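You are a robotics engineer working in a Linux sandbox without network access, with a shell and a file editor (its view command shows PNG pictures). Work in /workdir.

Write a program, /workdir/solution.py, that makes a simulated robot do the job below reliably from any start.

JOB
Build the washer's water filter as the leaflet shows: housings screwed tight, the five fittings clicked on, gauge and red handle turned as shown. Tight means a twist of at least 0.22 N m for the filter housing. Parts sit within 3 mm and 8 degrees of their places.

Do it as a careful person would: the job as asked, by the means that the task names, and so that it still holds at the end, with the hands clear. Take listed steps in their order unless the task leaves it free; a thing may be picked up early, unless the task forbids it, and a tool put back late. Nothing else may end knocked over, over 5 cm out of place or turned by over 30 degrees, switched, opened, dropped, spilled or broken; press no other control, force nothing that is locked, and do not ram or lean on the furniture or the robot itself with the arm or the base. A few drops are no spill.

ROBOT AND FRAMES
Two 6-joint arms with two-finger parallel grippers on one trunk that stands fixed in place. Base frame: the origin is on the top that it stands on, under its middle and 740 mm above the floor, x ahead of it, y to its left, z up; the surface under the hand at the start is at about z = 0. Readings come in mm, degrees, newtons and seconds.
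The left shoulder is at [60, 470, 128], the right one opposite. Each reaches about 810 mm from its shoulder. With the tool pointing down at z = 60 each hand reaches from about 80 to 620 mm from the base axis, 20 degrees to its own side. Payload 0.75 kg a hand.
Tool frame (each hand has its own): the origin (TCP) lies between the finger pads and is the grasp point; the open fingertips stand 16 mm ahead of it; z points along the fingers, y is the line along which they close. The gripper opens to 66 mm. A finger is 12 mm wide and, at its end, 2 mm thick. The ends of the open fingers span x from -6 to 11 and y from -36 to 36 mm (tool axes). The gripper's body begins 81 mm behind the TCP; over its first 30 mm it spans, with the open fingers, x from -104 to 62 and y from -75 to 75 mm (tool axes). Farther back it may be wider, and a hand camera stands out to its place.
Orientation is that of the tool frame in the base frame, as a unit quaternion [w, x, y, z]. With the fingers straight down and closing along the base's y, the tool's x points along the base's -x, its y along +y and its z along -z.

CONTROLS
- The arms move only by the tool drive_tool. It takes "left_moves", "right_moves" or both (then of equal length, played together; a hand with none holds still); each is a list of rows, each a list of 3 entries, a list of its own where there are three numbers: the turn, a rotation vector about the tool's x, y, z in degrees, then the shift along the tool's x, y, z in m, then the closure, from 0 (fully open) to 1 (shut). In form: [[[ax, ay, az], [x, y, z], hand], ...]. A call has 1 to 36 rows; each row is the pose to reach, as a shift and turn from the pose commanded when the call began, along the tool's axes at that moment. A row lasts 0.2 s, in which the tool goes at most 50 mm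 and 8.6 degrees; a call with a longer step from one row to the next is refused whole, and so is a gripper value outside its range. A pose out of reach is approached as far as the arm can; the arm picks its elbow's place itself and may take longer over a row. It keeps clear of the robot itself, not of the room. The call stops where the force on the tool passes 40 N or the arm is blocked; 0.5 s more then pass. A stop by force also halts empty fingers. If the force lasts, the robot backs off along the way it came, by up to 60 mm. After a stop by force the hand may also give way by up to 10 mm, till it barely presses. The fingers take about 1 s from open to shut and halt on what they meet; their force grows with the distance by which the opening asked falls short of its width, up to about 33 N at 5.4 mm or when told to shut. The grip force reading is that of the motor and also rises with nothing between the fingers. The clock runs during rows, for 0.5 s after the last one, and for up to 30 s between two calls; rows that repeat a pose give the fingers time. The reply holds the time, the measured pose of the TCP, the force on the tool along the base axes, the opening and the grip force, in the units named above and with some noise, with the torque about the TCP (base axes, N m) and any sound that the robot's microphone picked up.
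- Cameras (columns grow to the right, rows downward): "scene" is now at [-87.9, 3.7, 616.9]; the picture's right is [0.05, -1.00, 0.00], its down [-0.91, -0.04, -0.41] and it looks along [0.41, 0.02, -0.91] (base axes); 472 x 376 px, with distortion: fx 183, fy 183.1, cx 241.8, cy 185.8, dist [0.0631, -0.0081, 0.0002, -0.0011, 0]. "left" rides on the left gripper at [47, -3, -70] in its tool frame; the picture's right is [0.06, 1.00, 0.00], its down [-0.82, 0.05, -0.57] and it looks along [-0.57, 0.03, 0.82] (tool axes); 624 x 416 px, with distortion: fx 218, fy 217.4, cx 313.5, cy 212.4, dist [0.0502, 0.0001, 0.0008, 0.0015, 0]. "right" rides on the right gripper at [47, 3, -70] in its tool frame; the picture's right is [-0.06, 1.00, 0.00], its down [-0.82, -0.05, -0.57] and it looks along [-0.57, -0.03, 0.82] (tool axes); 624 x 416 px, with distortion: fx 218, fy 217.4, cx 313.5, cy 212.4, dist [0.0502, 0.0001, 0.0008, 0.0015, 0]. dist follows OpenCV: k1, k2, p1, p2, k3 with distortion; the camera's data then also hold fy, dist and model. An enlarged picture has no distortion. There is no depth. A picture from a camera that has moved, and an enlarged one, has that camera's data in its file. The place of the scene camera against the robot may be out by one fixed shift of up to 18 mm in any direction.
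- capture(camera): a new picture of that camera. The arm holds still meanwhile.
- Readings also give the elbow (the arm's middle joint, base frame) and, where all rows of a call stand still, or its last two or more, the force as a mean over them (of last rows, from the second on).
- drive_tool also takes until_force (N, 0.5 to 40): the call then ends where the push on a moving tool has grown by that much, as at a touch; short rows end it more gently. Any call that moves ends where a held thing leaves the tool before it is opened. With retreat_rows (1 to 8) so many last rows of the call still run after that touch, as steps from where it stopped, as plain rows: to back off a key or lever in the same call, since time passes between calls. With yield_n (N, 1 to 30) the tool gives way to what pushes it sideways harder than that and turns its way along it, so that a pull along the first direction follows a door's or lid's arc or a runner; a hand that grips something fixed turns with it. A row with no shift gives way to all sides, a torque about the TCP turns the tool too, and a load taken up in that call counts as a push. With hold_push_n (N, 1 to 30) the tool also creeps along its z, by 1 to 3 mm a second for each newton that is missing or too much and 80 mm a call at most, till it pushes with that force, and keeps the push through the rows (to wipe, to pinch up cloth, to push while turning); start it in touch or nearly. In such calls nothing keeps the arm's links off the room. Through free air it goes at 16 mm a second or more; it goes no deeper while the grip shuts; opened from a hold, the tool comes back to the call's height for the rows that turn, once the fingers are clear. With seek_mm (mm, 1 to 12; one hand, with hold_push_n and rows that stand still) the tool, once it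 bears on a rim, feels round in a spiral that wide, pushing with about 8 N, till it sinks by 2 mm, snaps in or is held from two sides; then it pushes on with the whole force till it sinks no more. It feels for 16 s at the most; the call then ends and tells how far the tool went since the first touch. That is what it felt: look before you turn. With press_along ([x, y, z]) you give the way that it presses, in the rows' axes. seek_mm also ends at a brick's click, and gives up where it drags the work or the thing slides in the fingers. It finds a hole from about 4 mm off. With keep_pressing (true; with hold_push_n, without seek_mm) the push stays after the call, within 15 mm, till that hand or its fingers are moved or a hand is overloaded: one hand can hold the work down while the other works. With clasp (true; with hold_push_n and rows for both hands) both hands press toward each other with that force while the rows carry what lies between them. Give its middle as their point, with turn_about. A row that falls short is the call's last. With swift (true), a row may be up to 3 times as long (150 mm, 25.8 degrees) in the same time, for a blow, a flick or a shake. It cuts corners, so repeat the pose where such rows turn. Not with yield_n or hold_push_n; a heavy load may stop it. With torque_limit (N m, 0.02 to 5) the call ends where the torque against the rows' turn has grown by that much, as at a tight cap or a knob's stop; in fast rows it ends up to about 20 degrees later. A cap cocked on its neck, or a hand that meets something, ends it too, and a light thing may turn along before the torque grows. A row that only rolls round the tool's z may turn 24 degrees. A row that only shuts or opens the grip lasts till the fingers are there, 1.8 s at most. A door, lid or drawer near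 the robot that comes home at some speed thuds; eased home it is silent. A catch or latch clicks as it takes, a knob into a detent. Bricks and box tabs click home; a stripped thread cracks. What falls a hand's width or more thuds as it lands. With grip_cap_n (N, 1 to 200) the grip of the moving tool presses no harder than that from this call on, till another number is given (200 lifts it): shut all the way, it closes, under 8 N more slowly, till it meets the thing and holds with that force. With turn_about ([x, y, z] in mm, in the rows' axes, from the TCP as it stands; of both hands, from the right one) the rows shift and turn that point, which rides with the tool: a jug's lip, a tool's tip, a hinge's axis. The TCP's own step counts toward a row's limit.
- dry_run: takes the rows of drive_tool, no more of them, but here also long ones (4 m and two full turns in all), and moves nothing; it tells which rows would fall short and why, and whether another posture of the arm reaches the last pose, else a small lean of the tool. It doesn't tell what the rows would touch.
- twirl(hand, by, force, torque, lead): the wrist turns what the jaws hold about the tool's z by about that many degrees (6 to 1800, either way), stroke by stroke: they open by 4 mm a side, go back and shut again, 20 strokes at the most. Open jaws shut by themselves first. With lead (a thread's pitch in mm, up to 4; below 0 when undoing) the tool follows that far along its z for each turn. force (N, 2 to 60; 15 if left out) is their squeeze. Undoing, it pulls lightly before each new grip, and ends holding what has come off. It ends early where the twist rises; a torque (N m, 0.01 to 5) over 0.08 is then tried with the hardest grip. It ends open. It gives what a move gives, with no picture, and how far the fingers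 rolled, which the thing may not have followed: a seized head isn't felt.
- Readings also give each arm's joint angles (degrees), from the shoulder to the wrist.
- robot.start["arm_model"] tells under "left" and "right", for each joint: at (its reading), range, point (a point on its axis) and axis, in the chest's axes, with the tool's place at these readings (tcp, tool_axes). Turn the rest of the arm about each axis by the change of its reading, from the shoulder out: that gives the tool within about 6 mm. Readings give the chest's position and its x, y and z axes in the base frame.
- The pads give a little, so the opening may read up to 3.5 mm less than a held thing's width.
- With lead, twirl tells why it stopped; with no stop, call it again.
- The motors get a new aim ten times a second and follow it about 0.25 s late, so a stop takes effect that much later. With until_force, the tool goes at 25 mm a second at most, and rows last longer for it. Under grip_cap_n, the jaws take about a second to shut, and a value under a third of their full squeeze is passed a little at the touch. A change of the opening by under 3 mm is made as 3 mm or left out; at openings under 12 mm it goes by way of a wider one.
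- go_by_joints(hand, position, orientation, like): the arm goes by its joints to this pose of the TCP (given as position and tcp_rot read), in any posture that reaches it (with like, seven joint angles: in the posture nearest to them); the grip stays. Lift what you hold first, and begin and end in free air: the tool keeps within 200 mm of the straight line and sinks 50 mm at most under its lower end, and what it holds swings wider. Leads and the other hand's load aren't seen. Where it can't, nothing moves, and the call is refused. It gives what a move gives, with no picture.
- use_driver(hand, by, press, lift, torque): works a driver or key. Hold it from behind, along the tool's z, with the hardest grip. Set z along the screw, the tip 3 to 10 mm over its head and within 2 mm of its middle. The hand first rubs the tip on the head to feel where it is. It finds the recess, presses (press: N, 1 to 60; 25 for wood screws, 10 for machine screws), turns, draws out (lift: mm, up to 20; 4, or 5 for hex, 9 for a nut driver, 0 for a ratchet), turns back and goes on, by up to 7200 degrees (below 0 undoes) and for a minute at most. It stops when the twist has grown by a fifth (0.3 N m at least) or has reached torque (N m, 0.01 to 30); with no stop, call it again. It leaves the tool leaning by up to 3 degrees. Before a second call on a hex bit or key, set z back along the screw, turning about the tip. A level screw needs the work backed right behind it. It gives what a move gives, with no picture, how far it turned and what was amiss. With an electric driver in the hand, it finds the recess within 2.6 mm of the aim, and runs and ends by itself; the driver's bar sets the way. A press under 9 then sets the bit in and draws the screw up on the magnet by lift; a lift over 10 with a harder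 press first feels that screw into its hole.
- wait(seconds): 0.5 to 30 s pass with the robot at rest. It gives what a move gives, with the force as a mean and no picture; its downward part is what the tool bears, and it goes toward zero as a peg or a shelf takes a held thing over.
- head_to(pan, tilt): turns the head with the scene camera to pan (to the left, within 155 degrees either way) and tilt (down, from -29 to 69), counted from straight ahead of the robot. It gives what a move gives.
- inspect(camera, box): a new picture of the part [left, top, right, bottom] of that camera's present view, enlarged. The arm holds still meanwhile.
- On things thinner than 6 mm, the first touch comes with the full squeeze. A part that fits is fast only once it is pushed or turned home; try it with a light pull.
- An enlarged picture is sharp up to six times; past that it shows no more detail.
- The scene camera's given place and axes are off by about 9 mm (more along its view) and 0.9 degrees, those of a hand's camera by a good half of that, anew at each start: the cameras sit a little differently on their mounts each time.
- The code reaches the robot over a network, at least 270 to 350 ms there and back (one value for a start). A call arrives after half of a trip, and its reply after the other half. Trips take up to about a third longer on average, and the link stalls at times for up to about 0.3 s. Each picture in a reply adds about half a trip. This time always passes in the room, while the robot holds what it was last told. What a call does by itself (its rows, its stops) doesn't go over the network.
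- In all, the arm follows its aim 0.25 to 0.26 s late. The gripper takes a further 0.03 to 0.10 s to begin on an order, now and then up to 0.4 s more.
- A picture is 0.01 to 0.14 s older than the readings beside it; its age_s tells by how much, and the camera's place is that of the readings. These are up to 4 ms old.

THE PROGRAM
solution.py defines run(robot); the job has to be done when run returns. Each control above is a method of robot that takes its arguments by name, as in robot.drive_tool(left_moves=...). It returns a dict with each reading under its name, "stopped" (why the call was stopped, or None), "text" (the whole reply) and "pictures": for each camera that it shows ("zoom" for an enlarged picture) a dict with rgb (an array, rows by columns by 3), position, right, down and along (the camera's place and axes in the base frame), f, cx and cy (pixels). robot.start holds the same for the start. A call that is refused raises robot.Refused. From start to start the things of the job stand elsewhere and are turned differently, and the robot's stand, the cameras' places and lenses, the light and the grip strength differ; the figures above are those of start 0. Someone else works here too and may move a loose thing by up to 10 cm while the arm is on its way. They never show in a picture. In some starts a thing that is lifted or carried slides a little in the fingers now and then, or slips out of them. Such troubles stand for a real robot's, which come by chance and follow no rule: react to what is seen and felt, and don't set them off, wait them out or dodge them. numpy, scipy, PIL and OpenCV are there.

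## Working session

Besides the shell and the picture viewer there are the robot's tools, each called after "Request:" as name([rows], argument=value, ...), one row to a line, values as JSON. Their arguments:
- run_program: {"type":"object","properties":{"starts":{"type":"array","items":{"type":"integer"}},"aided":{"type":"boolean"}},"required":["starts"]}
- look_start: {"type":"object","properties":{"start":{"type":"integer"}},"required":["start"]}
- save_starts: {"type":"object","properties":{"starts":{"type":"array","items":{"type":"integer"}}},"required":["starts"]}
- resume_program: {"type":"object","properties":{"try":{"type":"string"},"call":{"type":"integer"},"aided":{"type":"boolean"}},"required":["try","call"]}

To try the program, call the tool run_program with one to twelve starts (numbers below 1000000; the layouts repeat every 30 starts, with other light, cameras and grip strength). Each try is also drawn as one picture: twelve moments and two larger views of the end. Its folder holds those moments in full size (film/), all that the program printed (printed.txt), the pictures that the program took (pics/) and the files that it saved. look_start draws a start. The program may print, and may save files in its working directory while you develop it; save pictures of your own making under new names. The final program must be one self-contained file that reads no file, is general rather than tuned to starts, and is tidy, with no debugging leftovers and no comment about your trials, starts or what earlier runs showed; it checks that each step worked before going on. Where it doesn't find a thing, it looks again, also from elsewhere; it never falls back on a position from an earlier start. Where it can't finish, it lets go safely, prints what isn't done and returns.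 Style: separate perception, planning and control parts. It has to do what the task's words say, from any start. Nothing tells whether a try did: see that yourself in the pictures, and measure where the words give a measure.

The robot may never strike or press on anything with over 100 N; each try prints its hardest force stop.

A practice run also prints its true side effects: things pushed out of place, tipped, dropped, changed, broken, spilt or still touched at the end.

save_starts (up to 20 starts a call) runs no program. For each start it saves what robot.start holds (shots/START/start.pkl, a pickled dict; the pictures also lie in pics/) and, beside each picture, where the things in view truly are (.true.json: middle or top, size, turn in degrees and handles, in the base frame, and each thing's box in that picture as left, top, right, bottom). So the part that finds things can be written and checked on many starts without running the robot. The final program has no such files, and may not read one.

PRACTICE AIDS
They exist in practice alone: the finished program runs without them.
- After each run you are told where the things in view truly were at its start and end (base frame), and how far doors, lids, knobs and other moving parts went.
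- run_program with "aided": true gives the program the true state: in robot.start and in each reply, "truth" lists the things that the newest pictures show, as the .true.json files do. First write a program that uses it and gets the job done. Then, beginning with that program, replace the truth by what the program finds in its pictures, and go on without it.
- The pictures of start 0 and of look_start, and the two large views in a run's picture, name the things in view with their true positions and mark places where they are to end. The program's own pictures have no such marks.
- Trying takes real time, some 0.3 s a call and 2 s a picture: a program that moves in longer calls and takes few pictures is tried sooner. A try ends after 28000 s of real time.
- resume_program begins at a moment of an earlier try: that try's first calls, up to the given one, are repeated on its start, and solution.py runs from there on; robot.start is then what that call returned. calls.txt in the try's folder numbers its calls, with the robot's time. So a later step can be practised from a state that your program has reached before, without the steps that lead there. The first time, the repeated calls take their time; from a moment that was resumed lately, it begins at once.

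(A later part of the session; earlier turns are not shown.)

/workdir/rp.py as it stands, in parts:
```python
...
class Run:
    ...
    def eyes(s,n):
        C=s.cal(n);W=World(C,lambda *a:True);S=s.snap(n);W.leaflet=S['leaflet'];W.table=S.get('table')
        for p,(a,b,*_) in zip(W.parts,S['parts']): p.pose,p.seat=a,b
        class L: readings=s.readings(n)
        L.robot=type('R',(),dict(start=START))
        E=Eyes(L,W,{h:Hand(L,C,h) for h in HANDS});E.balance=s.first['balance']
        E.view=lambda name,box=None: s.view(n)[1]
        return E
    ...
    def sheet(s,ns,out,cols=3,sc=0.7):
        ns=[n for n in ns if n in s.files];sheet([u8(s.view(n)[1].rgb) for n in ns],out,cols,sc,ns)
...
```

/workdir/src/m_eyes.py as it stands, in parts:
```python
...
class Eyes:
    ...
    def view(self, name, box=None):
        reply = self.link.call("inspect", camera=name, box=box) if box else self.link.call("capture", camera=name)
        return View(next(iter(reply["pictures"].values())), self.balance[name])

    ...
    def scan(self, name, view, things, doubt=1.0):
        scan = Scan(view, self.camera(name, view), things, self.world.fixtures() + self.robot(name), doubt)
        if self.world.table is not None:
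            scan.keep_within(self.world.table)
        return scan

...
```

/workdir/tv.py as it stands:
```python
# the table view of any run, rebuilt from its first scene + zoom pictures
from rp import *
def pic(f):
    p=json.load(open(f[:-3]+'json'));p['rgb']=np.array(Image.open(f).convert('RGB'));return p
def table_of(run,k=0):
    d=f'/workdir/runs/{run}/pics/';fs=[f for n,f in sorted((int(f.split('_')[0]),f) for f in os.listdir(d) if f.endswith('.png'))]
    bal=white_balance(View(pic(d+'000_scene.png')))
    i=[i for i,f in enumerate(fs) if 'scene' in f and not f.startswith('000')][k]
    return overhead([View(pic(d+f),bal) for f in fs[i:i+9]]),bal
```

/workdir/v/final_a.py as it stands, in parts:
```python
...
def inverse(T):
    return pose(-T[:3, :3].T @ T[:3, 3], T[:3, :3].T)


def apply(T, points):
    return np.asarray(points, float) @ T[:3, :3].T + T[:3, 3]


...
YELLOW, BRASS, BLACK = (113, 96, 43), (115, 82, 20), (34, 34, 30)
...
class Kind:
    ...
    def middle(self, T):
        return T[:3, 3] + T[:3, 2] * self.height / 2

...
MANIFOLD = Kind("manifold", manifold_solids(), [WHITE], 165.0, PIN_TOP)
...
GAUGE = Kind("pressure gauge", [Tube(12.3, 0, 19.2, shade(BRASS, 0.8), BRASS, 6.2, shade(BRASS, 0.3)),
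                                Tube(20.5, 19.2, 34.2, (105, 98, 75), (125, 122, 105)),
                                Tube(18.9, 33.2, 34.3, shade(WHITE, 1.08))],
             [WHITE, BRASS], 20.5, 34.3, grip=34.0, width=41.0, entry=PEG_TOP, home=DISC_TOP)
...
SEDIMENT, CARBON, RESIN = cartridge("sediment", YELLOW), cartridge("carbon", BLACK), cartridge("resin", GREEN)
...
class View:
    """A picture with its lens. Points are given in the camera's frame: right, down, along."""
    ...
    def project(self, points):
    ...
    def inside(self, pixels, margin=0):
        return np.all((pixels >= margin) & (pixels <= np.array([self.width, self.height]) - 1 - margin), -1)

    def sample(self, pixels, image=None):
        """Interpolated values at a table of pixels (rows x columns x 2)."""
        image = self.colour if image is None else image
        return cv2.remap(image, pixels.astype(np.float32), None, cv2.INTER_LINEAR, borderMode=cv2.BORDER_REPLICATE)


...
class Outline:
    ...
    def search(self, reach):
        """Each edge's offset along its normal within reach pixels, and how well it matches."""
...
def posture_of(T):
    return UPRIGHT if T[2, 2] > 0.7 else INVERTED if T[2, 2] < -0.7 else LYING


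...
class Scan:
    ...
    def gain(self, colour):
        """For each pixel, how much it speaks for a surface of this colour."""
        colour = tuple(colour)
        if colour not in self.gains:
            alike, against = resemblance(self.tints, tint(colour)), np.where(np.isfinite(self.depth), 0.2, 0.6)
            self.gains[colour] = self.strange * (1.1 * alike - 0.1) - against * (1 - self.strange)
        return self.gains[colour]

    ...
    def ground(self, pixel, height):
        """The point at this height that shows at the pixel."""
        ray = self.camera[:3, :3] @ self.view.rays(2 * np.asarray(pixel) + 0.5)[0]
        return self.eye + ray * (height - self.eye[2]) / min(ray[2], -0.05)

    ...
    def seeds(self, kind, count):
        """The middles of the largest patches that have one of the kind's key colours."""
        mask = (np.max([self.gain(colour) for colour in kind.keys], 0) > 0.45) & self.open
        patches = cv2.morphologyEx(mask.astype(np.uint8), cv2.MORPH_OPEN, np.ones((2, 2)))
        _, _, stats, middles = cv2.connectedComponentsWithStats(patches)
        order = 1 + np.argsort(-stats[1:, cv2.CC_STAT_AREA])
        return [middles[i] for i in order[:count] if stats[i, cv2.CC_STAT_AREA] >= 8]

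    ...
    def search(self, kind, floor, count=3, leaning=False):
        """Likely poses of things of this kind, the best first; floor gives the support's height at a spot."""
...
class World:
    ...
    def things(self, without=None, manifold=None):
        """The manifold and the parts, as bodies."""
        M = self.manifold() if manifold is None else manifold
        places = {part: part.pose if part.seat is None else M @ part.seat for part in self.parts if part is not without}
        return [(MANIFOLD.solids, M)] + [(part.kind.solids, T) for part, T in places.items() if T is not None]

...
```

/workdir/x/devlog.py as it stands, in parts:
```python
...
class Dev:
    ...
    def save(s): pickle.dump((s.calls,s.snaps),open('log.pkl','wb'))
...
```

View /workdir/v/b.png

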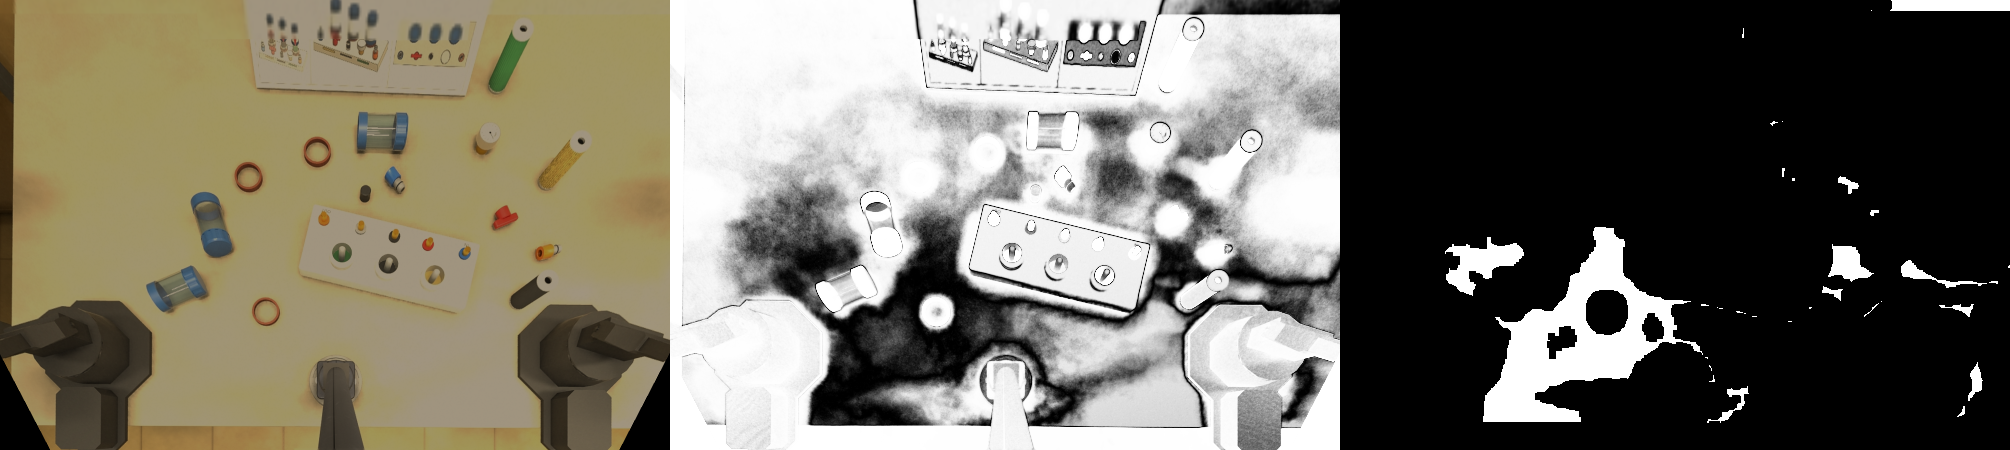

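Request:
save_starts(starts=[1000,1001,1002,1003,1004,1005,1006,1007,1008,1009,1010,1011,1012,1013,1014,1015,1016,1017,1018,1019])

```text
shots/1000: start.pkl, pics/000_scene.true.json, pics/000_right.true.json, pics/000_left.true.json
shots/1001: start.pkl, pics/000_scene.true.json, pics/000_right.true.json, pics/000_left.true.json
shots/1002: start.pkl, pics/000_scene.true.json, pics/000_right.true.json, pics/000_left.true.json
shots/1003: start.pkl, pics/000_scene.true.json, pics/000_right.true.json, pics/000_left.true.json
shots/1004: start.pkl, pics/000_scene.true.json, pics/000_right.true.json, pics/000_left.true.json
shots/1005: start.pkl, pics/000_scene.true.json, pics/000_right.true.json, pics/000_left.true.json
shots/1006: start.pkl, pics/000_scene.true.json, pics/000_right.true.json, pics/000_left.true.json
shots/1007: start.pkl, pics/000_scene.true.json, pics/000_right.true.json, pics/000_left.true.json
shots/1008: start.pkl, pics/000_scene.true.json, pics/000_right.true.json, pics/000_left.true.json
shots/1009: start.pkl, pics/000_scene.true.json, pics/000_right.true.json, pics/000_left.true.json
shots/1010: start.pkl, pics/000_scene.true.json, pics/000_right.true.json, pics/000_left.true.json
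shots/1011: start.pkl, pics/000_scene.true.json, pics/000_right.true.json, pics/000_left.true.json
shots/1012: start.pkl, pics/000_scene.true.json, pics/000_right.true.json, pics/000_left.true.json
shots/1013: start.pkl, pics/000_scene.true.json, pics/000_right.true.json, pics/000_left.true.json
shots/1014: start.pkl, pics/000_scene.true.json, pics/000_right.true.json, pics/000_left.true.json
shots/1015: start.pkl, pics/000_scene.true.json, pics/000_right.true.json, pics/000_left.true.json
shots/1016: start.pkl, pics/000_scene.true.json, pics/000_right.true.json, pics/000_left.true.json
shots/1017: start.pkl, pics/000_scene.true.json, pics/000_right.true.json, pics/000_left.true.json
shots/1018: start.pkl, pics/000_scene.true.json, pics/000_right.true.json, pics/000_left.true.json
shots/1019: start.pkl, pics/000_scene.true.json, pics/000_right.true.json, pics/000_left.true.json
```

Request:
save_starts(starts=[1020,1021,1022,1023,1024,1025,1026,1027,1028,1029,1030,1031,1032,1033,1034,1035,1036,1037,1038,1039])

```text
shots/1020: start.pkl, pics/000_scene.true.json, pics/000_right.true.json, pics/000_left.true.json
shots/1021: start.pkl, pics/000_scene.true.json, pics/000_right.true.json, pics/000_left.true.json
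shots/1022: start.pkl, pics/000_scene.true.json, pics/000_right.true.json, pics/000_left.true.json
shots/1023: start.pkl, pics/000_scene.true.json, pics/000_right.true.json, pics/000_left.true.json
shots/1024: start.pkl, pics/000_scene.true.json, pics/000_right.true.json, pics/000_left.true.json
shots/1025: start.pkl, pics/000_scene.true.json, pics/000_right.true.json, pics/000_left.true.json
shots/1026: start.pkl, pics/000_scene.true.json, pics/000_right.true.json, pics/000_left.true.json
shots/1027: start.pkl, pics/000_scene.true.json, pics/000_right.true.json, pics/000_left.true.json
shots/1028: start.pkl, pics/000_scene.true.json, pics/000_right.true.json, pics/000_left.true.json
shots/1029: start.pkl, pics/000_scene.true.json, pics/000_right.true.json, pics/000_left.true.json
shots/1030: start.pkl, pics/000_scene.true.json, pics/000_right.true.json, pics/000_left.true.json
shots/1031: start.pkl, pics/000_scene.true.json, pics/000_right.true.json, pics/000_left.true.json
shots/1032: start.pkl, pics/000_scene.true.json, pics/000_right.true.json, pics/000_left.true.json
shots/1033: start.pkl, pics/000_scene.true.json, pics/000_right.true.json, pics/000_left.true.json
shots/1034: start.pkl, pics/000_scene.true.json, pics/000_right.true.json, pics/000_left.true.json
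shots/1035: start.pkl, pics/000_scene.true.json, pics/000_right.true.json, pics/000_left.true.json
shots/1036: start.pkl, pics/000_scene.true.json, pics/000_right.true.json, pics/000_left.true.json
shots/1037: start.pkl, pics/000_scene.true.json, pics/000_right.true.json, pics/000_left.true.json
shots/1038: start.pkl, pics/000_scene.true.json, pics/000_right.true.json, pics/000_left.true.json
shots/1039: start.pkl, pics/000_scene.true.json, pics/000_right.true.json, pics/000_left.true.json
```

Request:
save_starts(starts=[1040,1041,1042,1043,1044,1045,1046,1047,1048,1049,1050,1051,1052,1053,1054,1055,1056,1057,1058,1059])

```text
shots/1040: start.pkl, pics/000_scene.true.json, pics/000_right.true.json, pics/000_left.true.json
shots/1041: start.pkl, pics/000_scene.true.json, pics/000_right.true.json, pics/000_left.true.json
shots/1042: start.pkl, pics/000_scene.true.json, pics/000_right.true.json, pics/000_left.true.json
shots/1043: start.pkl, pics/000_scene.true.json, pics/000_right.true.json, pics/000_left.true.json
shots/1044: start.pkl, pics/000_scene.true.json, pics/000_right.true.json, pics/000_left.true.json
shots/1045: start.pkl, pics/000_scene.true.json, pics/000_right.true.json, pics/000_left.true.json
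shots/1046: start.pkl, pics/000_scene.true.json, pics/000_right.true.json, pics/000_left.true.json
shots/1047: start.pkl, pics/000_scene.true.json, pics/000_right.true.json, pics/000_left.true.json
shots/1048: start.pkl, pics/000_scene.true.json, pics/000_right.true.json, pics/000_left.true.json
shots/1049: start.pkl, pics/000_scene.true.json, pics/000_right.true.json, pics/000_left.true.json
shots/1050: start.pkl, pics/000_scene.true.json, pics/000_right.true.json, pics/000_left.true.json
shots/1051: start.pkl, pics/000_scene.true.json, pics/000_right.true.json, pics/000_left.true.json
shots/1052: start.pkl, pics/000_scene.true.json, pics/000_right.true.json, pics/000_left.true.json
shots/1053: start.pkl, pics/000_scene.true.json, pics/000_right.true.json, pics/000_left.true.json
shots/1054: start.pkl, pics/000_scene.true.json, pics/000_right.true.json, pics/000_left.true.json
shots/1055: start.pkl, pics/000_scene.true.json, pics/000_right.true.json, pics/000_left.true.json
shots/1056: start.pkl, pics/000_scene.true.json, pics/000_right.true.json, pics/000_left.true.json
shots/1057: start.pkl, pics/000_scene.true.json, pics/000_right.true.json, pics/000_left.true.json
shots/1058: start.pkl, pics/000_scene.true.json, pics/000_right.true.json, pics/000_left.true.json
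shots/1059: start.pkl, pics/000_scene.true.json, pics/000_right.true.json, pics/000_left.true.json
```

Request:
save_starts(starts=[1060,1061,1062,1063,1064,1065,1066,1067,1068,1069,1070,1071,1072,1073,1074,1075,1076,1077,1078,1079])

```text
shots/1060: start.pkl, pics/000_scene.true.json, pics/000_right.true.json, pics/000_left.true.json
shots/1061: start.pkl, pics/000_scene.true.json, pics/000_right.true.json, pics/000_left.true.json
shots/1062: start.pkl, pics/000_scene.true.json, pics/000_right.true.json, pics/000_left.true.json
shots/1063: start.pkl, pics/000_scene.true.json, pics/000_right.true.json, pics/000_left.true.json
shots/1064: start.pkl, pics/000_scene.true.json, pics/000_right.true.json, pics/000_left.true.json
shots/1065: start.pkl, pics/000_scene.true.json, pics/000_right.true.json, pics/000_left.true.json
shots/1066: start.pkl, pics/000_scene.true.json, pics/000_right.true.json, pics/000_left.true.json
shots/1067: start.pkl, pics/000_scene.true.json, pics/000_right.true.json, pics/000_left.true.json
shots/1068: start.pkl, pics/000_scene.true.json, pics/000_right.true.json, pics/000_left.true.json
shots/1069: start.pkl, pics/000_scene.true.json, pics/000_right.true.json, pics/000_left.true.json
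shots/1070: start.pkl, pics/000_scene.true.json, pics/000_right.true.json, pics/000_left.true.json
shots/1071: start.pkl, pics/000_scene.true.json, pics/000_right.true.json, pics/000_left.true.json
shots/1072: start.pkl, pics/000_scene.true.json, pics/000_right.true.json, pics/000_left.true.json
shots/1073: start.pkl, pics/000_scene.true.json, pics/000_right.true.json, pics/000_left.true.json
shots/1074: start.pkl, pics/000_scene.true.json, pics/000_right.true.json, pics/000_left.true.json
shots/1075: start.pkl, pics/000_scene.true.json, pics/000_right.true.json, pics/000_left.true.json
shots/1076: start.pkl, pics/000_scene.true.json, pics/000_right.true.json, pics/000_left.true.json
shots/1077: start.pkl, pics/000_scene.true.json, pics/000_right.true.json, pics/000_left.true.json
shots/1078: start.pkl, pics/000_scene.true.json, pics/000_right.true.json, pics/000_left.true.json
shots/1079: start.pkl, pics/000_scene.true.json, pics/000_right.true.json, pics/000_left.true.json
```

Request:
save_starts(starts=[1080,1081,1082,1083,1084,1085,1086,1087,1088,1089,1090,1091,1092,1093,1094,1095,1096,1097,1098,1099])

```text
shots/1080: start.pkl, pics/000_scene.true.json, pics/000_right.true.json, pics/000_left.true.json
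shots/1081: start.pkl, pics/000_scene.true.json, pics/000_right.true.json, pics/000_left.true.json
shots/1082: start.pkl, pics/000_scene.true.json, pics/000_right.true.json, pics/000_left.true.json
shots/1083: start.pkl, pics/000_scene.true.json, pics/000_right.true.json, pics/000_left.true.json
shots/1084: start.pkl, pics/000_scene.true.json, pics/000_right.true.json, pics/000_left.true.json
shots/1085: start.pkl, pics/000_scene.true.json, pics/000_right.true.json, pics/000_left.true.json
shots/1086: start.pkl, pics/000_scene.true.json, pics/000_right.true.json, pics/000_left.true.json
shots/1087: start.pkl, pics/000_scene.true.json, pics/000_right.true.json, pics/000_left.true.json
shots/1088: start.pkl, pics/000_scene.true.json, pics/000_right.true.json, pics/000_left.true.json
shots/1089: start.pkl, pics/000_scene.true.json, pics/000_right.true.json, pics/000_left.true.json
shots/1090: start.pkl, pics/000_scene.true.json, pics/000_right.true.json, pics/000_left.true.json
shots/1091: start.pkl, pics/000_scene.true.json, pics/000_right.true.json, pics/000_left.true.json
shots/1092: start.pkl, pics/000_scene.true.json, pics/000_right.true.json, pics/000_left.true.json
shots/1093: start.pkl, pics/000_scene.true.json, pics/000_right.true.json, pics/000_left.true.json
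shots/1094: start.pkl, pics/000_scene.true.json, pics/000_right.true.json, pics/000_left.true.json
shots/1095: start.pkl, pics/000_scene.true.json, pics/000_right.true.json, pics/000_left.true.json
shots/1096: start.pkl, pics/000_scene.true.json, pics/000_right.true.json, pics/000_left.true.json
shots/1097: start.pkl, pics/000_scene.true.json, pics/000_right.true.json, pics/000_left.true.json
shots/1098: start.pkl, pics/000_scene.true.json, pics/000_right.true.json, pics/000_left.true.json
shots/1099: start.pkl, pics/000_scene.true.json, pics/000_right.true.json, pics/000_left.true.json
```

```bash
cd /workdir
cat > expo.py <<'E'
from tv import *
def table_colours(view):
    spots = np.stack(np.meshgrid(np.arange(50, 500, 8), np.arange(-550, 550, 8), 0), -1).reshape(-1, 3)
    seen = apply(inverse(view.stated), spots);pixels = view.project(seen)
    c=view.sample(pixels[view.inside(pixels) & (seen[:, 2] > 0)][None], view.rgb)[0]
    return c[c[:,0]>0.5*np.percentile(c[:,0],80)]
if __name__=='__main__':
    dirs={}
    for d in sorted(glob.glob('runs/02*_start*')): dirs[int(d.split('start')[1])]=d
    for d in glob.glob('shots/*'): dirs.setdefault(int(d.split('/')[1]),d)
    rows={c:[] for c in('scene','left','right')}
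    for s,d in sorted(dirs.items()):
        for c in rows:
            k=table_colours(View(pic(f'{d}/pics/000_{c}.png')));rows[c].append((s,np.median(k,0).round(),(k>=250).mean(0).round(2)))
    print(len(dirs))
    for c,r in rows.items():
        print(c,'R pct',np.percentile([x[1][0] for x in r],[0,5,25,50,75,90,95,100]))
        r=sorted(r,key=lambda x:-x[1].sum())
        for x in r[:14 if c=='scene' else 4]+r[-2:]: print('   ',*x)
E
python3 expo.py
```

```text
165
scene R pct [102.  127.2 139.  148.  160.  176.6 186.4 255. ]
    52 [255. 254. 224.] [0.88 0.79 0.19]
    1060 [203. 175. 127.] [0.05 0.01 0.  ]
    1076 [195. 172. 133.] [0.01 0.   0.  ]
    17 [194. 170. 124.] [0.01 0.   0.  ]
    1099 [181. 168. 138.] [0. 0. 0.]
    1025 [199. 166. 117.] [0.04 0.   0.  ]
    32 [193. 167. 118.] [0.01 0.   0.  ]
    1066 [184. 168. 126.] [0. 0. 0.]
    24 [187. 165. 123.] [0.01 0.   0.  ]
    1001 [187. 163. 121.] [0. 0. 0.]
    1038 [181. 163. 125.] [0. 0. 0.]
    14 [183. 159. 120.] [0. 0. 0.]
    1061 [187. 160. 111.] [0. 0. 0.]
    43 [170. 159. 126.] [0. 0. 0.]
    1089 [117. 100.  71.] [0. 0. 0.]
    1007 [102. 100.  80.] [0. 0. 0.]
left R pct [117.  125.4 139.  150.  161.  171.  180.  206. ]
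    42 [206. 184. 144.] [0.06 0.03 0.  ]
    22 [204. 178. 140.] [0.01 0.   0.  ]
    1 [201. 173. 126.] [0.02 0.   0.  ]
    1088 [192. 174. 133.] [0.08 0.04 0.  ]
    1085 [119. 107.  79.] [0. 0. 0.]
    1004 [117. 104.  80.] [0. 0. 0.]
right R pct [107.  125.2 139.  149.  164.  180.  184.6 199. ]
    1099 [188. 179. 151.] [0.06 0.07 0.05]
    1076 [190. 177. 141.] [0. 0. 0.]
    34 [191. 175. 137.] [0. 0. 0.]
    1060 [190. 175. 134.] [0.01 0.01 0.  ]
    1083 [118. 101.  72.] [0. 0. 0.]
    1091 [107.  98.  72.] [0. 0. 0.]
```

```bash
cd /workdir && grep -n -E "==|TROUBLE|MOVED|!!.*stopped|found| move |searched" runs/027_start59/log.txt | awk '/== pressure gauge/{f=1} f' | cut -d: -f2- | cut -c1-190 | head -52
```

```text
 580 == pressure gauge (66.0, -36.0)
 634  move pressure gauge right lean 0 cost 3.4 -> None
 645    !! drive_tool stopped in row 6 (right hand): the held thing left the tool; the commanded pose is now the measured one thud
 645 TROUBLE stopped in row 6 (right hand): the held thing left the tool; the commanded pose is now the measured one
 649    MOVED pressure gauge [24.0, -166.0, 17.0] tilt 180 by 999
 657     found pressure gauge 0 [ 263. -404.   17.] 1129 0.54 0.4 err [ 238.8 -238.3    0.3] tilt 180/0
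 677  move pressure gauge right lean 0 cost 3.3 -> None
 679    MOVED sediment cartridge [224.0, -355.0, 47.0] tilt 5 by 999
 679     searched -795 -0.48 0.0 [ 4.8  22.45  0.15 -0.01 -0.01 -0.  ] err [ 243.6 -215.9    0.4] tilt 180/0
 679 TROUBLE the pressure gauge is not where it was
 740     found pressure gauge 180 [  24. -168.   16.] 705 0.43 0.45 err [ 0.1 -2.3 -0.5] tilt 180/179
 800  move pressure gauge right lean 132 cost 8.9 -> 90
 806     searched 648 0.51 0.3 [ 0.24 -0.23 -0.43 -0.    0.02 -0.01] err [ 2.4 -3.9 -0.8] tilt 180/179
 849     searched 405 0.26 0.46 [ 2.13 -4.28  4.27  0.25  0.06  0.  ] err [ 4.2 -3.8 -1.7] tilt 90/90
 883  move pressure gauge right lean -48 cost 9.7 -> 0
 887     searched -582 -0.3 0.44 [-1.02  1.13 -3.21 -0.87  0.02 -0.  ] err [ 1.  -2.4 -0.7] tilt 90/90
 887 TROUBLE the pressure gauge is not where it was
 892    MOVED pressure gauge [60.0, -149.0, 20.0] tilt 90 by 999
 900     found pressure gauge 90 [  62. -151.   20.] 529 0.38 0.51 err [ 1.6 -1.9 -0.1] tilt 90/89
 936  move pressure gauge right lean -48 cost 15.1 -> 0
 939     searched -561 -0.28 0.48 [-0.44 -0.26 -0.52  0.15 -0.3  -0.  ] err [ 1.1 -2.4 -0.5] tilt 90/90
 939 TROUBLE the pressure gauge is not where it was
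 952     found pressure gauge 90 [  62. -151.   20.] 512 0.37 0.51 err [ 1.5 -1.8 -0.1] tilt 90/89
 952 == outlet coupling (138.0, -36.0)
1106  move outlet coupling right lean 78 cost 7.6 -> 90
1182  move outlet coupling right lean 55 cost 9.9 -> 0
1224  move outlet coupling left lean 0 cost 3.9 -> None
1258 == pressure gauge (66.0, -36.0)
1293  move pressure gauge right lean -48 cost 21.0 -> 0
1296     searched -589 -0.3 0.46 [ 0.04 -0.68 -0.68  0.05 -1.06 -0.  ] err [ 0.8 -2.1 -0.8] tilt 90/90
1296 TROUBLE the pressure gauge is not where it was
1309     found pressure gauge 90 [  62. -151.   20.] 522 0.37 0.5 err [ 1.8 -2.2  0.1] tilt 90/89
1348  move pressure gauge left lean -48 cost 12.0 -> 0
1351     searched -624 -0.31 0.47 [ 2.08 -0.05 -1.91  0.03 -2.25 -0.  ] err [-0.2 -0.9 -0. ] tilt 90/89
1351 TROUBLE the pressure gauge is not where it was
1364     found pressure gauge 90 [  62. -152.   18.] 530 0.39 0.54 err [ 2.3 -2.7 -1.6] tilt 90/88
1484  move pressure gauge right lean -102 cost 6.2 -> 90
1487     searched 315 0.24 0.37 [-0.2  -0.5  -0.4   0.26 -1.26 -0.04] err [ 1.9 -3.3 -2.2] tilt 90/88
1487 TROUBLE the pressure gauge is not where it was
1500     found pressure gauge 90 [  62. -151.   20.] 520 0.38 0.51 err [ 1.8 -2.4 -0.2] tilt 90/90
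1600  move pressure gauge right lean 78 cost 6.7 -> 90
1639     searched 419 0.31 0.32 [-5.01 -0.22 -1.11 -0.02 -0.26 -0.  ] err [ 0.8 -2.  -0.7] tilt 90/89
1639 TROUBLE the pressure gauge is not where it was
1643    MOVED pressure gauge [94.0, -180.0, 21.0] tilt 90 by 999
1660 == collar (-88.0, 28.0)
1752  move collar left lean 0 cost 9.7 -> 0
1804  move collar right lean 0 cost 5.8 -> None
1830 == collar (0.0, 28.0)
1877  move collar left lean 0 cost 6.3 -> None
1905 == collar (88.0, 28.0)
1936  move collar left lean 20 cost 11.8 -> 0
2003  move collar left lean 0 cost 5.8 -> None
```

```bash
cd /workdir && sed -n 175,212p src/f_finder.py; sed -n 95,195p src/d_edges.py
```

```text
        return find

    def search(self, kind, floor, count=3, leaning=False):
        """Likely poses of things of this kind, the best first; floor gives the support's height at a spot."""
        finds, reach = [], 0.5 * max(kind.height, kind.radius) + 4
        for seed in self.seeds(kind, count):
            rough = []
            for tilt, yaw, spin in stances(kind, leaning):
                first = resting(kind, tilt, np.zeros(3), yaw, spin)
                lift = kind.middle(first)[2]
                level = floor(self.ground(seed, PLATE_TOP + lift))
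                first = shifted(first, self.ground(seed, level + lift) - UP * lift)
                find = self.match(kind, first, reach)
                far = np.abs(find.pose - first).max() > 0.7 * reach
                rough.append(self.match(kind, find.pose, reach) if far else find)
            rough.sort(key=lambda find: -find.area)
            tried = []
            for find in rough:
                if find.share > 0.2 and find.area > 0.7 * rough[0].area and len(tried) < 3 + reach / 15 and all(
                        np.linalg.norm(difference(find.pose, T)[3:]) > min(40, 350 / reach + 1) for T in tried):
                    tried.append(find.pose)
                    finds.append(self.refine(kind, self.match(kind, find.pose, 0.2 * reach + 2).pose, 4 + reach / 10))
        return sorted(finds, key=lambda find: -find.merit())


def dial_yaw(view, T):
    """By how much the gauge at T, in the camera's frame, is turned about its axis; None if its needle is unclear."""
    angles = np.radians(np.arange(360))
    spokes = np.linspace(4, 11.5, 12)[:, None, None] * np.stack([np.cos(angles), np.sin(angles), 0 * angles], 1)
    pixels = view.project(apply(T, spokes + UP * GAUGE.height))
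    light = view.sample(pixels)[..., 0]
    dark = np.percentile(1 - light / np.median(light), 25, axis=0)
    best = int(dark.argmax())
    near = best + np.arange(-10, 11)
    weights = np.maximum(dark[near % 360] - dark[best] / 2, 0)
    if not view.inside(pixels).all() or dark[best] < 0.12 or np.roll(dark, -best)[20:-20].max() > 0.6 * dark[best]:
        return None
    return wrap(weights @ near / weights.sum() - NEEDLE)
        normals = np.stack([-along[:, 1], along[:, 0]], 1)
        normals *= np.sign(np.sum(normals * (view.project(rays + across) - pixels), 1))[:, None]
        self.view = view
        self.points, self.pixels, self.normals, self.step = points[keep], pixels[keep], normals[keep], step[keep]

    def __len__(self):
        return len(self.points)

    def likeness(self, change):
        """How much measured changes of colour (edges x places x 3) resemble the expected steps, 0 to 1."""
        size = np.linalg.norm(self.step, axis=1)[:, None]
        along = np.einsum("ijk,ik->ij", change, self.step) / size
        cosine = along / (np.linalg.norm(change, axis=2) + 2.0)
        return np.clip(along / (0.3 * size), 0, 1) * np.clip((cosine - 0.45) / 0.35, 0, 1), along

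    def search(self, reach):
        """Each edge's offset along its normal within reach pixels, and how well it matches."""
        stride = 0.5 if reach < 8 else 1.0
        offsets = np.arange(-reach - 2, reach + 2.01, stride)
        places = self.pixels[:, None] + offsets[None, :, None] * self.normals[:, None]
        profile = self.view.sample(places)
        gap = round(1 / stride)
        likeness, along = self.likeness(profile[:, 2 * gap:] - profile[:, :-2 * gap])
        offsets, rows = offsets[gap + 1:-gap - 1], np.arange(len(self))
        before, here, after = along[:, :-2], along[:, 1:-1], along[:, 2:]
        likeness = likeness[:, 1:-1] * (here >= before) * (here > after)
        strength = np.sqrt(np.clip(here / np.linalg.norm(self.step, axis=1)[:, None], 0, 1))
        best = np.argmax(likeness * strength / (1 + (offsets / reach) ** 2), 1)
        a, b, c = before[rows, best], here[rows, best], after[rows, best]
        fraction = np.clip(0.5 * (a - c) / np.minimum(a - 2 * b + c, -1e-6), -0.5, 0.5)
        return offsets[best] + stride * fraction, likeness[rows, best]

    def best_shift(self, reach):
        """The shift of the whole outline, within reach pixels, that matches best, and its score."""
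        stride = max(1.5, reach / 16)
        smooth = cv2.GaussianBlur(self.view.colour, (0, 0), 0.4 * stride)
        line = np.arange(-round(reach / stride), round(reach / stride) + 1) * stride
        shifts = np.stack(np.meshgrid(line, line), -1).reshape(-1, 2)
        places = self.pixels[:, None] + shifts[None]
        gap = stride * self.normals[:, None]
        change = self.view.sample(places + gap, smooth) - self.view.sample(places - gap, smooth)
        score = self.likeness(change)[0].mean(0) * (1 - 0.15 * np.sum(shifts ** 2, 1) / reach ** 2)
        return shifts[score.argmax()], score.max()

    def jacobian(self, T):
        """Pixels along each normal for each unit of a nudge of the body."""
        moved = [self.view.project(apply(nudged(T, 0.01 * e), self.points)) for e in np.eye(6)]
        return np.einsum("kij,ij->ik", np.array(moved) - self.pixels, self.normals) / 0.01


@dataclass
class Fit:
    """A body's pose in the camera's frame, the share and number of its edges found, and the pose's weight."""
    pose: np.ndarray
    score: float = 0.0
    edges: int = 0
    information: np.ndarray = None


def fit_body(view, solids, guess, prior, others=(), reach=6.0):
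    """Pull the body's outline onto the picture's edges; prior is the guess's covariance, along its own axes."""
    T, firmness = guess, np.linalg.inv(prior)
    if reach > 8:
        outline = Outline(view, solids, T, others, density=5.0)
        if len(outline) < 8:
            return Fit(T)
        J = outline.jacobian(T)
        shift = outline.normals @ outline.best_shift(reach)[0]
        T = nudged(T, np.linalg.solve(J.T @ J / len(J) + firmness, J.T @ shift / len(J)))
    fit = Fit(T)
    first = float(np.clip(reach / 3, min(reach, 6), 14))
    for span in (first, (first + 2) / 2, 3.0, 2.0):
        outline = Outline(view, solids, T, others)
        if len(outline) < 8:
            return Fit(T)
        offset, likeness = outline.search(span)
        J, step = outline.jacobian(T), np.zeros(6)
        noise = (0.25 * span) ** 2 * max(1.0, len(J) / 40)
        for scale in span * np.array([1.0, 0.7, 0.5, 0.35, 0.3]):
            weight = likeness / (1 + ((offset - J @ step) / scale) ** 2) ** 2
            information = J.T @ (J * weight[:, None]) / noise
            pull = J.T @ (weight * offset) / noise - firmness @ difference(T, guess)
            step = np.linalg.solve(information + firmness, pull)
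        T = nudged(T, step)
        found = likeness * (np.abs(offset - J @ step) < 1.2)
        fit = Fit(T, float(found.mean()), int(found.sum()), information)
    return fit


def spread(shift, turn):
    """A covariance from standard deviations: a number or three for the shift, and the same for the turn."""
    return np.diag(np.concatenate([np.ones(3) * shift, np.ones(3) * turn]) ** 2)


def carried(covariance, T):
    """The covariance of a frame's pose, as that of a body which stands at T in that frame."""
    R, p = T[:3, :3], T[:3, 3]
    A = np.zeros((6, 6))
    A[:3, :3] = A[3:, 3:] = R.T
    A[:3, 3:] = R.T @ np.cross(p, np.eye(3)) * (np.pi / 180)
    return A @ covariance @ A.T
```

```bash
cd /workdir && python3 - <<'E'
from rp import *
R=Run('027_start59')
R.sheet([679,806,849,887,939,1351,1487,1639],'v/a.png',4,0.72)
E
W=170 ./lg 027_start59 640 682 manifold; W=170 ./lg 027_start59 20 50 "manifold|fingers|state"
```

```text
 642   gripped F [-0.2, -0.9, 6.8] Tz 0.07 w 39.7 32.7
 644     held 0.68 134 [ 0.66  0.65 -0.37 -0.14  0.01  0.  ] g [ 0.65 -0.06 34.19]
 645    !! drive_tool stopped in row 6 (right hand): the held thing left the tool; the commanded pose is now the measured one thud
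 645 TROUBLE stopped in row 6 (right hand): the held thing left the tool; the commanded pose is now the measured one
 649    MOVED pressure gauge [24.0, -166.0, 17.0] tilt 180 by 999
 657     found pressure gauge 0 [ 263. -404.   17.] 1129 0.54 0.4 err [ 238.8 -238.3    0.3] tilt 180/0
 677  move pressure gauge right lean 0 cost 3.3 -> None
 679    MOVED sediment cartridge [224.0, -355.0, 47.0] tilt 5 by 999
 679     part [(-795, -0.48, 0.0)] [ 4.8  22.45  0.15 -0.01 -0.01 -0.  ] err [ 243.6 -215.9    0.4] tilt 180/0
 679     searched -795 -0.48 0.0 [ 4.8  22.45  0.15 -0.01 -0.01 -0.  ] err [ 243.6 -215.9    0.4] tilt 180/0
 679 TROUBLE the pressure gauge is not where it was
  43     found sediment cartridge 0 [ 229. -365.   46.] 2987 0.81 0.66 err [ 1.4 -1.8 -0.4] tilt 0/0
  43     found carbon cartridge 0 [ 161. -330.   45.] 2552 0.78 0.89 err [ 1.6 -2.2 -1.5] tilt 0/1
  43     found resin cartridge 0 [ 348. -504.   44.] 3847 0.82 0.87 err [ 2.9 -2.6 -1.7] tilt 0/1
  43     found housing 90 [354. 186.  27.] 4714 0.73 0.77 err [-0.1 -0.4  0. ] tilt 90/90
  43     found housing 90 [268. 369.  27.] 4909 0.75 0.73 err [-0.7 -0.9  0.1] tilt 90/89
  43     found housing 90 [244. 179.  26.] 4181 0.67 0.77 err [ 0.1  0.1 -1. ] tilt 90/89
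  43     found collar 0 [130. 233.   5.] 608 0.55 0.9 err [-0.  -1.2 -0.4] tilt 0/0
  43     found collar 0 [ 45. 245.   5.] 623 0.6 0.86 err [-0.2 -1.6 -0.3] tilt 0/0
  43     found collar 0 [ 47. 339.   4.] 549 0.59 0.88 err [-0.8 -1.1 -0.5] tilt 0/0
  43     found valve handle 90 [  46. -136.   12.] 772 0.69 0.78 err [-0.3 -0.8 -0.1] tilt 90/89
  43     found outlet coupling 90 [ 292. -323.   13.] 708 0.6 0.73 err [ 2.1 -1.2 -0.4] tilt 90/89
  43     found inlet coupling 90 [ 91. -67.  12.] 670 0.69 0.77 err [ 0.8 -2.1 -0.7] tilt 90/89
  43     found bleed cap 0 [ 102. -326.    8.] 428 0.72 0.97 err [ 2.2 -2.3 -2.1] tilt 0/0
  43 == inlet coupling (-138.0, -36.0)
```

View /workdir/v/a.png

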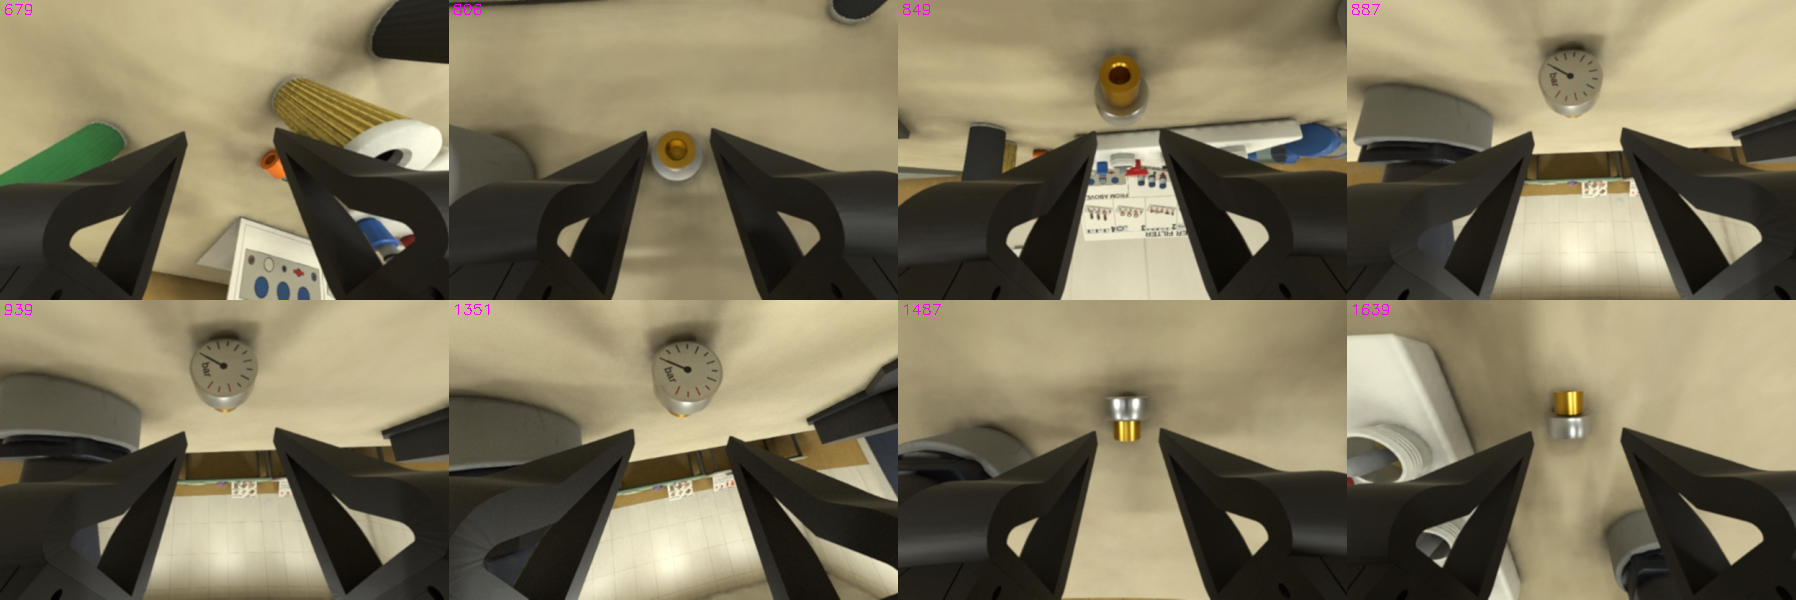

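```bash
cd /workdir && python3 - <<'E'
from tv import *
R=Run('027_start59')
v,bal=table_of('027_start59',1);n=657
E_=R.eyes(n);W=E_.world
sc=E_.scan('scene',v,[b for b in W.things() if b[0] is MANIFOLD.solids])
for k in (SEDIMENT,GAUGE):
    print(k.name,[sc.ground(s,30).round() for s in sc.seeds(k,5)])
    for f in sc.search(k,W.floor)[:5]: print('  ',k.middle(f.pose).round(),posture_of(f.pose),round(f.area),round(f.share,2),round(f.score,2))
a=cv2.resize(u8(v.rgb),(670,450));g=lambda x:np.dstack([u8(x*255)]*3)
Image.fromarray(np.hstack([u8(v.rgb)[330:850,700:1250],cv2.resize(g(np.clip(sc.gain(YELLOW),0,1)*sc.open),(1340,900))[330:850,700:1250]])).save('v/a.png')
E
grep -n -E "==|TROUBLE|MOVED|!!.*stopped|found| move |searched|seated" runs/027_start59/log.txt | awk '/== resin/{f=1} f' | cut -d: -f2- | cut -c1-200 | head -40
```

```text
sediment cartridge [array([654., 338.,  30.]), array([611., 595.,  30.]), array([ 657., -531.,   30.]), array([ 230., -369.,   30.])]
   [ 712. -593.   17.] 90 3720 0.61 0.0
   [ 712. -592.   17.] 90 3655 0.58 0.0
   [702. 321.  17.] 90 3463 0.61 0.0
   [705. 325.  17.] 90 3380 0.6 0.0
   [704. 628.  18.] 90 3356 0.64 0.0
pressure gauge [array([ 394., -561.,   30.]), array([ 185., -368.,   30.]), array([ 264., -409.,   30.]), array([282., 381.,  30.]), array([  23., -170.,   30.])]
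   [ 394. -557.   17.] 0 1155 0.47 0.43
   [ 186. -363.   18.] 0 1241 0.64 0.39
   [ 263. -404.   17.] 0 1115 0.54 0.38
   [ 198. -378.   20.] 90 1068 0.57 0.35
   [ 414. -580.   20.] 90 844 0.35 0.45
2158 == resin cartridge (88.0, 28.0)
2158  move resin cartridge right lean 0 cost 2.8 -> None
2196     seated 0.76 82 [-1.09  0.05  8.24 -0.1  -2.03 -0.  ] -0.07 TRUE xy [-1.4  0.5] z [42.0, 136.0] yaw -105 tilt 3 mani [256.0, -66.0] 93.0
2217     seated 0.68 53 [-1.18 -0.3   3.8  -0.98 -2.33 -0.01] -0.06 TRUE xy [-2.3  1.6] z [41.0, 135.0] yaw -105 tilt 4 mani [256.0, -66.0] 93.0
2237     seated 0.69 55 [-1.23 -0.3   3.39 -0.96 -2.15 -0.01] -0.06 TRUE xy [-1.3  1.5] z [40.0, 134.0] yaw -105 tilt 4 mani [256.0, -66.0] 93.0
2255     seated 0.67 52 [-1.16 -0.34  1.54 -0.89 -2.   -0.01] -0.06 TRUE xy [-1.4  0.5] z [38.0, 133.0] yaw -105 tilt 4 mani [256.0, -66.0] 93.0
2255 == housing (-88.0, 28.0)
2269  move housing left lean -48 cost 11.3 -> 0
2287    MOVED pressure gauge [89.0, -186.0, 18.0] tilt 67 by 999
2297    MOVED filter housing [83.0, -126.0, 27.0] tilt 90 by 59
2297    MOVED pressure gauge [84.0, -191.0, 18.0] tilt 68 by 999
2297     searched 4795 0.76 0.72 [ -15.31    5.9    24.94   25.8  -113.19 -112.91] err [-0.5 -0.4 -2.2] tilt 90/90
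2317  move housing right lean -65 cost 15.7 -> 0
2329    MOVED pressure gauge [49.0, -248.0, 18.0] tilt 68 by 999
2345    !! drive_tool stopped in row 5 (right hand): the held thing left the tool; the commanded pose is now the measured one None
2345 TROUBLE stopped in row 5 (right hand): the held thing left the tool; the commanded pose is now the measured one
2349    MOVED filter housing [52.0, -98.0, 27.0] tilt 90 by 336
2349    MOVED pressure gauge [55.0, -263.0, 18.0] tilt 68 by 999
2357     found housing 90 [268. 368.  27.] 4928 0.75 0.73 err [-0.7 -1.5 -0. ] tilt 90/89
2357     found housing 90 [244. 178.  26.] 4168 0.66 0.76 err [ 0.  -0.6 -0.7] tilt 90/89
2357     found housing 90 [  53. -100.   26.] 3826 0.72 0.61 err [ 0.9 -2.4 -1.1] tilt 90/90
2357     found pressure gauge 90 [  56. -266.   18.] 708 0.47 0.7 err [ 0.8 -2.8 -0.4] tilt 68/68
2528  move housing right lean 102 cost 6.3 -> 90
2670  move housing right lean 65 cost 9.6 -> 0
2709  move housing right lean 0 cost 3.7 -> None
2741     seated 0.71 129 [0.2  0.25 7.61 0.27 0.07 0.  ] 0.68 TRUE xy [-0.6  0.7] z [51.0, 143.0] yaw 128 tilt 0 mani [256.0, -66.0] 93.0
2826     seated 0.71 136 [ 0.33 -0.   -0.16  0.6  -0.16  0.  ] 0.69 TRUE xy [-0.7 -0.3] z [43.0, 136.0] yaw 110 tilt 0 mani [255.0, -67.0] 93.0
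2826 == housing (0.0, 28.0)
2858  move housing right lean -65 cost 8.6 -> 0
2897  move housing right lean 0 cost 3.6 -> None
2924     seated 0.66 118 [-0.12  0.18  7.38  0.38  0.02 -0.  ] 0.65 TRUE xy [-0.5  0.1] z [51.0, 143.0] yaw 62 tilt 0 mani [255.0, -67.0] 93.0
3000     seated 0.61 116 [-0.03  0.3  -0.37  0.48 -0.02 -0.  ] 0.64 TRUE xy [-0.5  0.1] z [43.0, 136.0] yaw 58 tilt 0 mani [255.0, -67.0] 93.0
3000 == housing (88.0, 28.0)
3107  move housing left lean -115 cost 5.5 -> 90
3218  move housing left lean 42 cost 8.4 -> 0
3260  move housing left lean 0 cost 3.7 -> None
3297     seated 0.6 98 [-0.09 -0.41  7.08  0.06  0.3   0.  ] 0.62 TRUE xy [-0.4  0.5] z [51.0, 143.0] yaw -73 tilt 0 mani [255.0, -67.0] 93.0
3374    !! drive_tool stopped in row 1 (left hand): the force on the tool passed its limit at 65 N (the readings are from after the stop); the commanded pose is now the measured one None
3374 TROUBLE stopped in row 1 (left hand): the force on the tool passed its limit at 65 N (the readings are from after the stop); the commanded pose is now the measured one
3388     found pressure gauge 90 [  56. -266.   17.] 726 0.48 0.71 err [ 0.7 -2.8 -1. ] tilt 68/68
```

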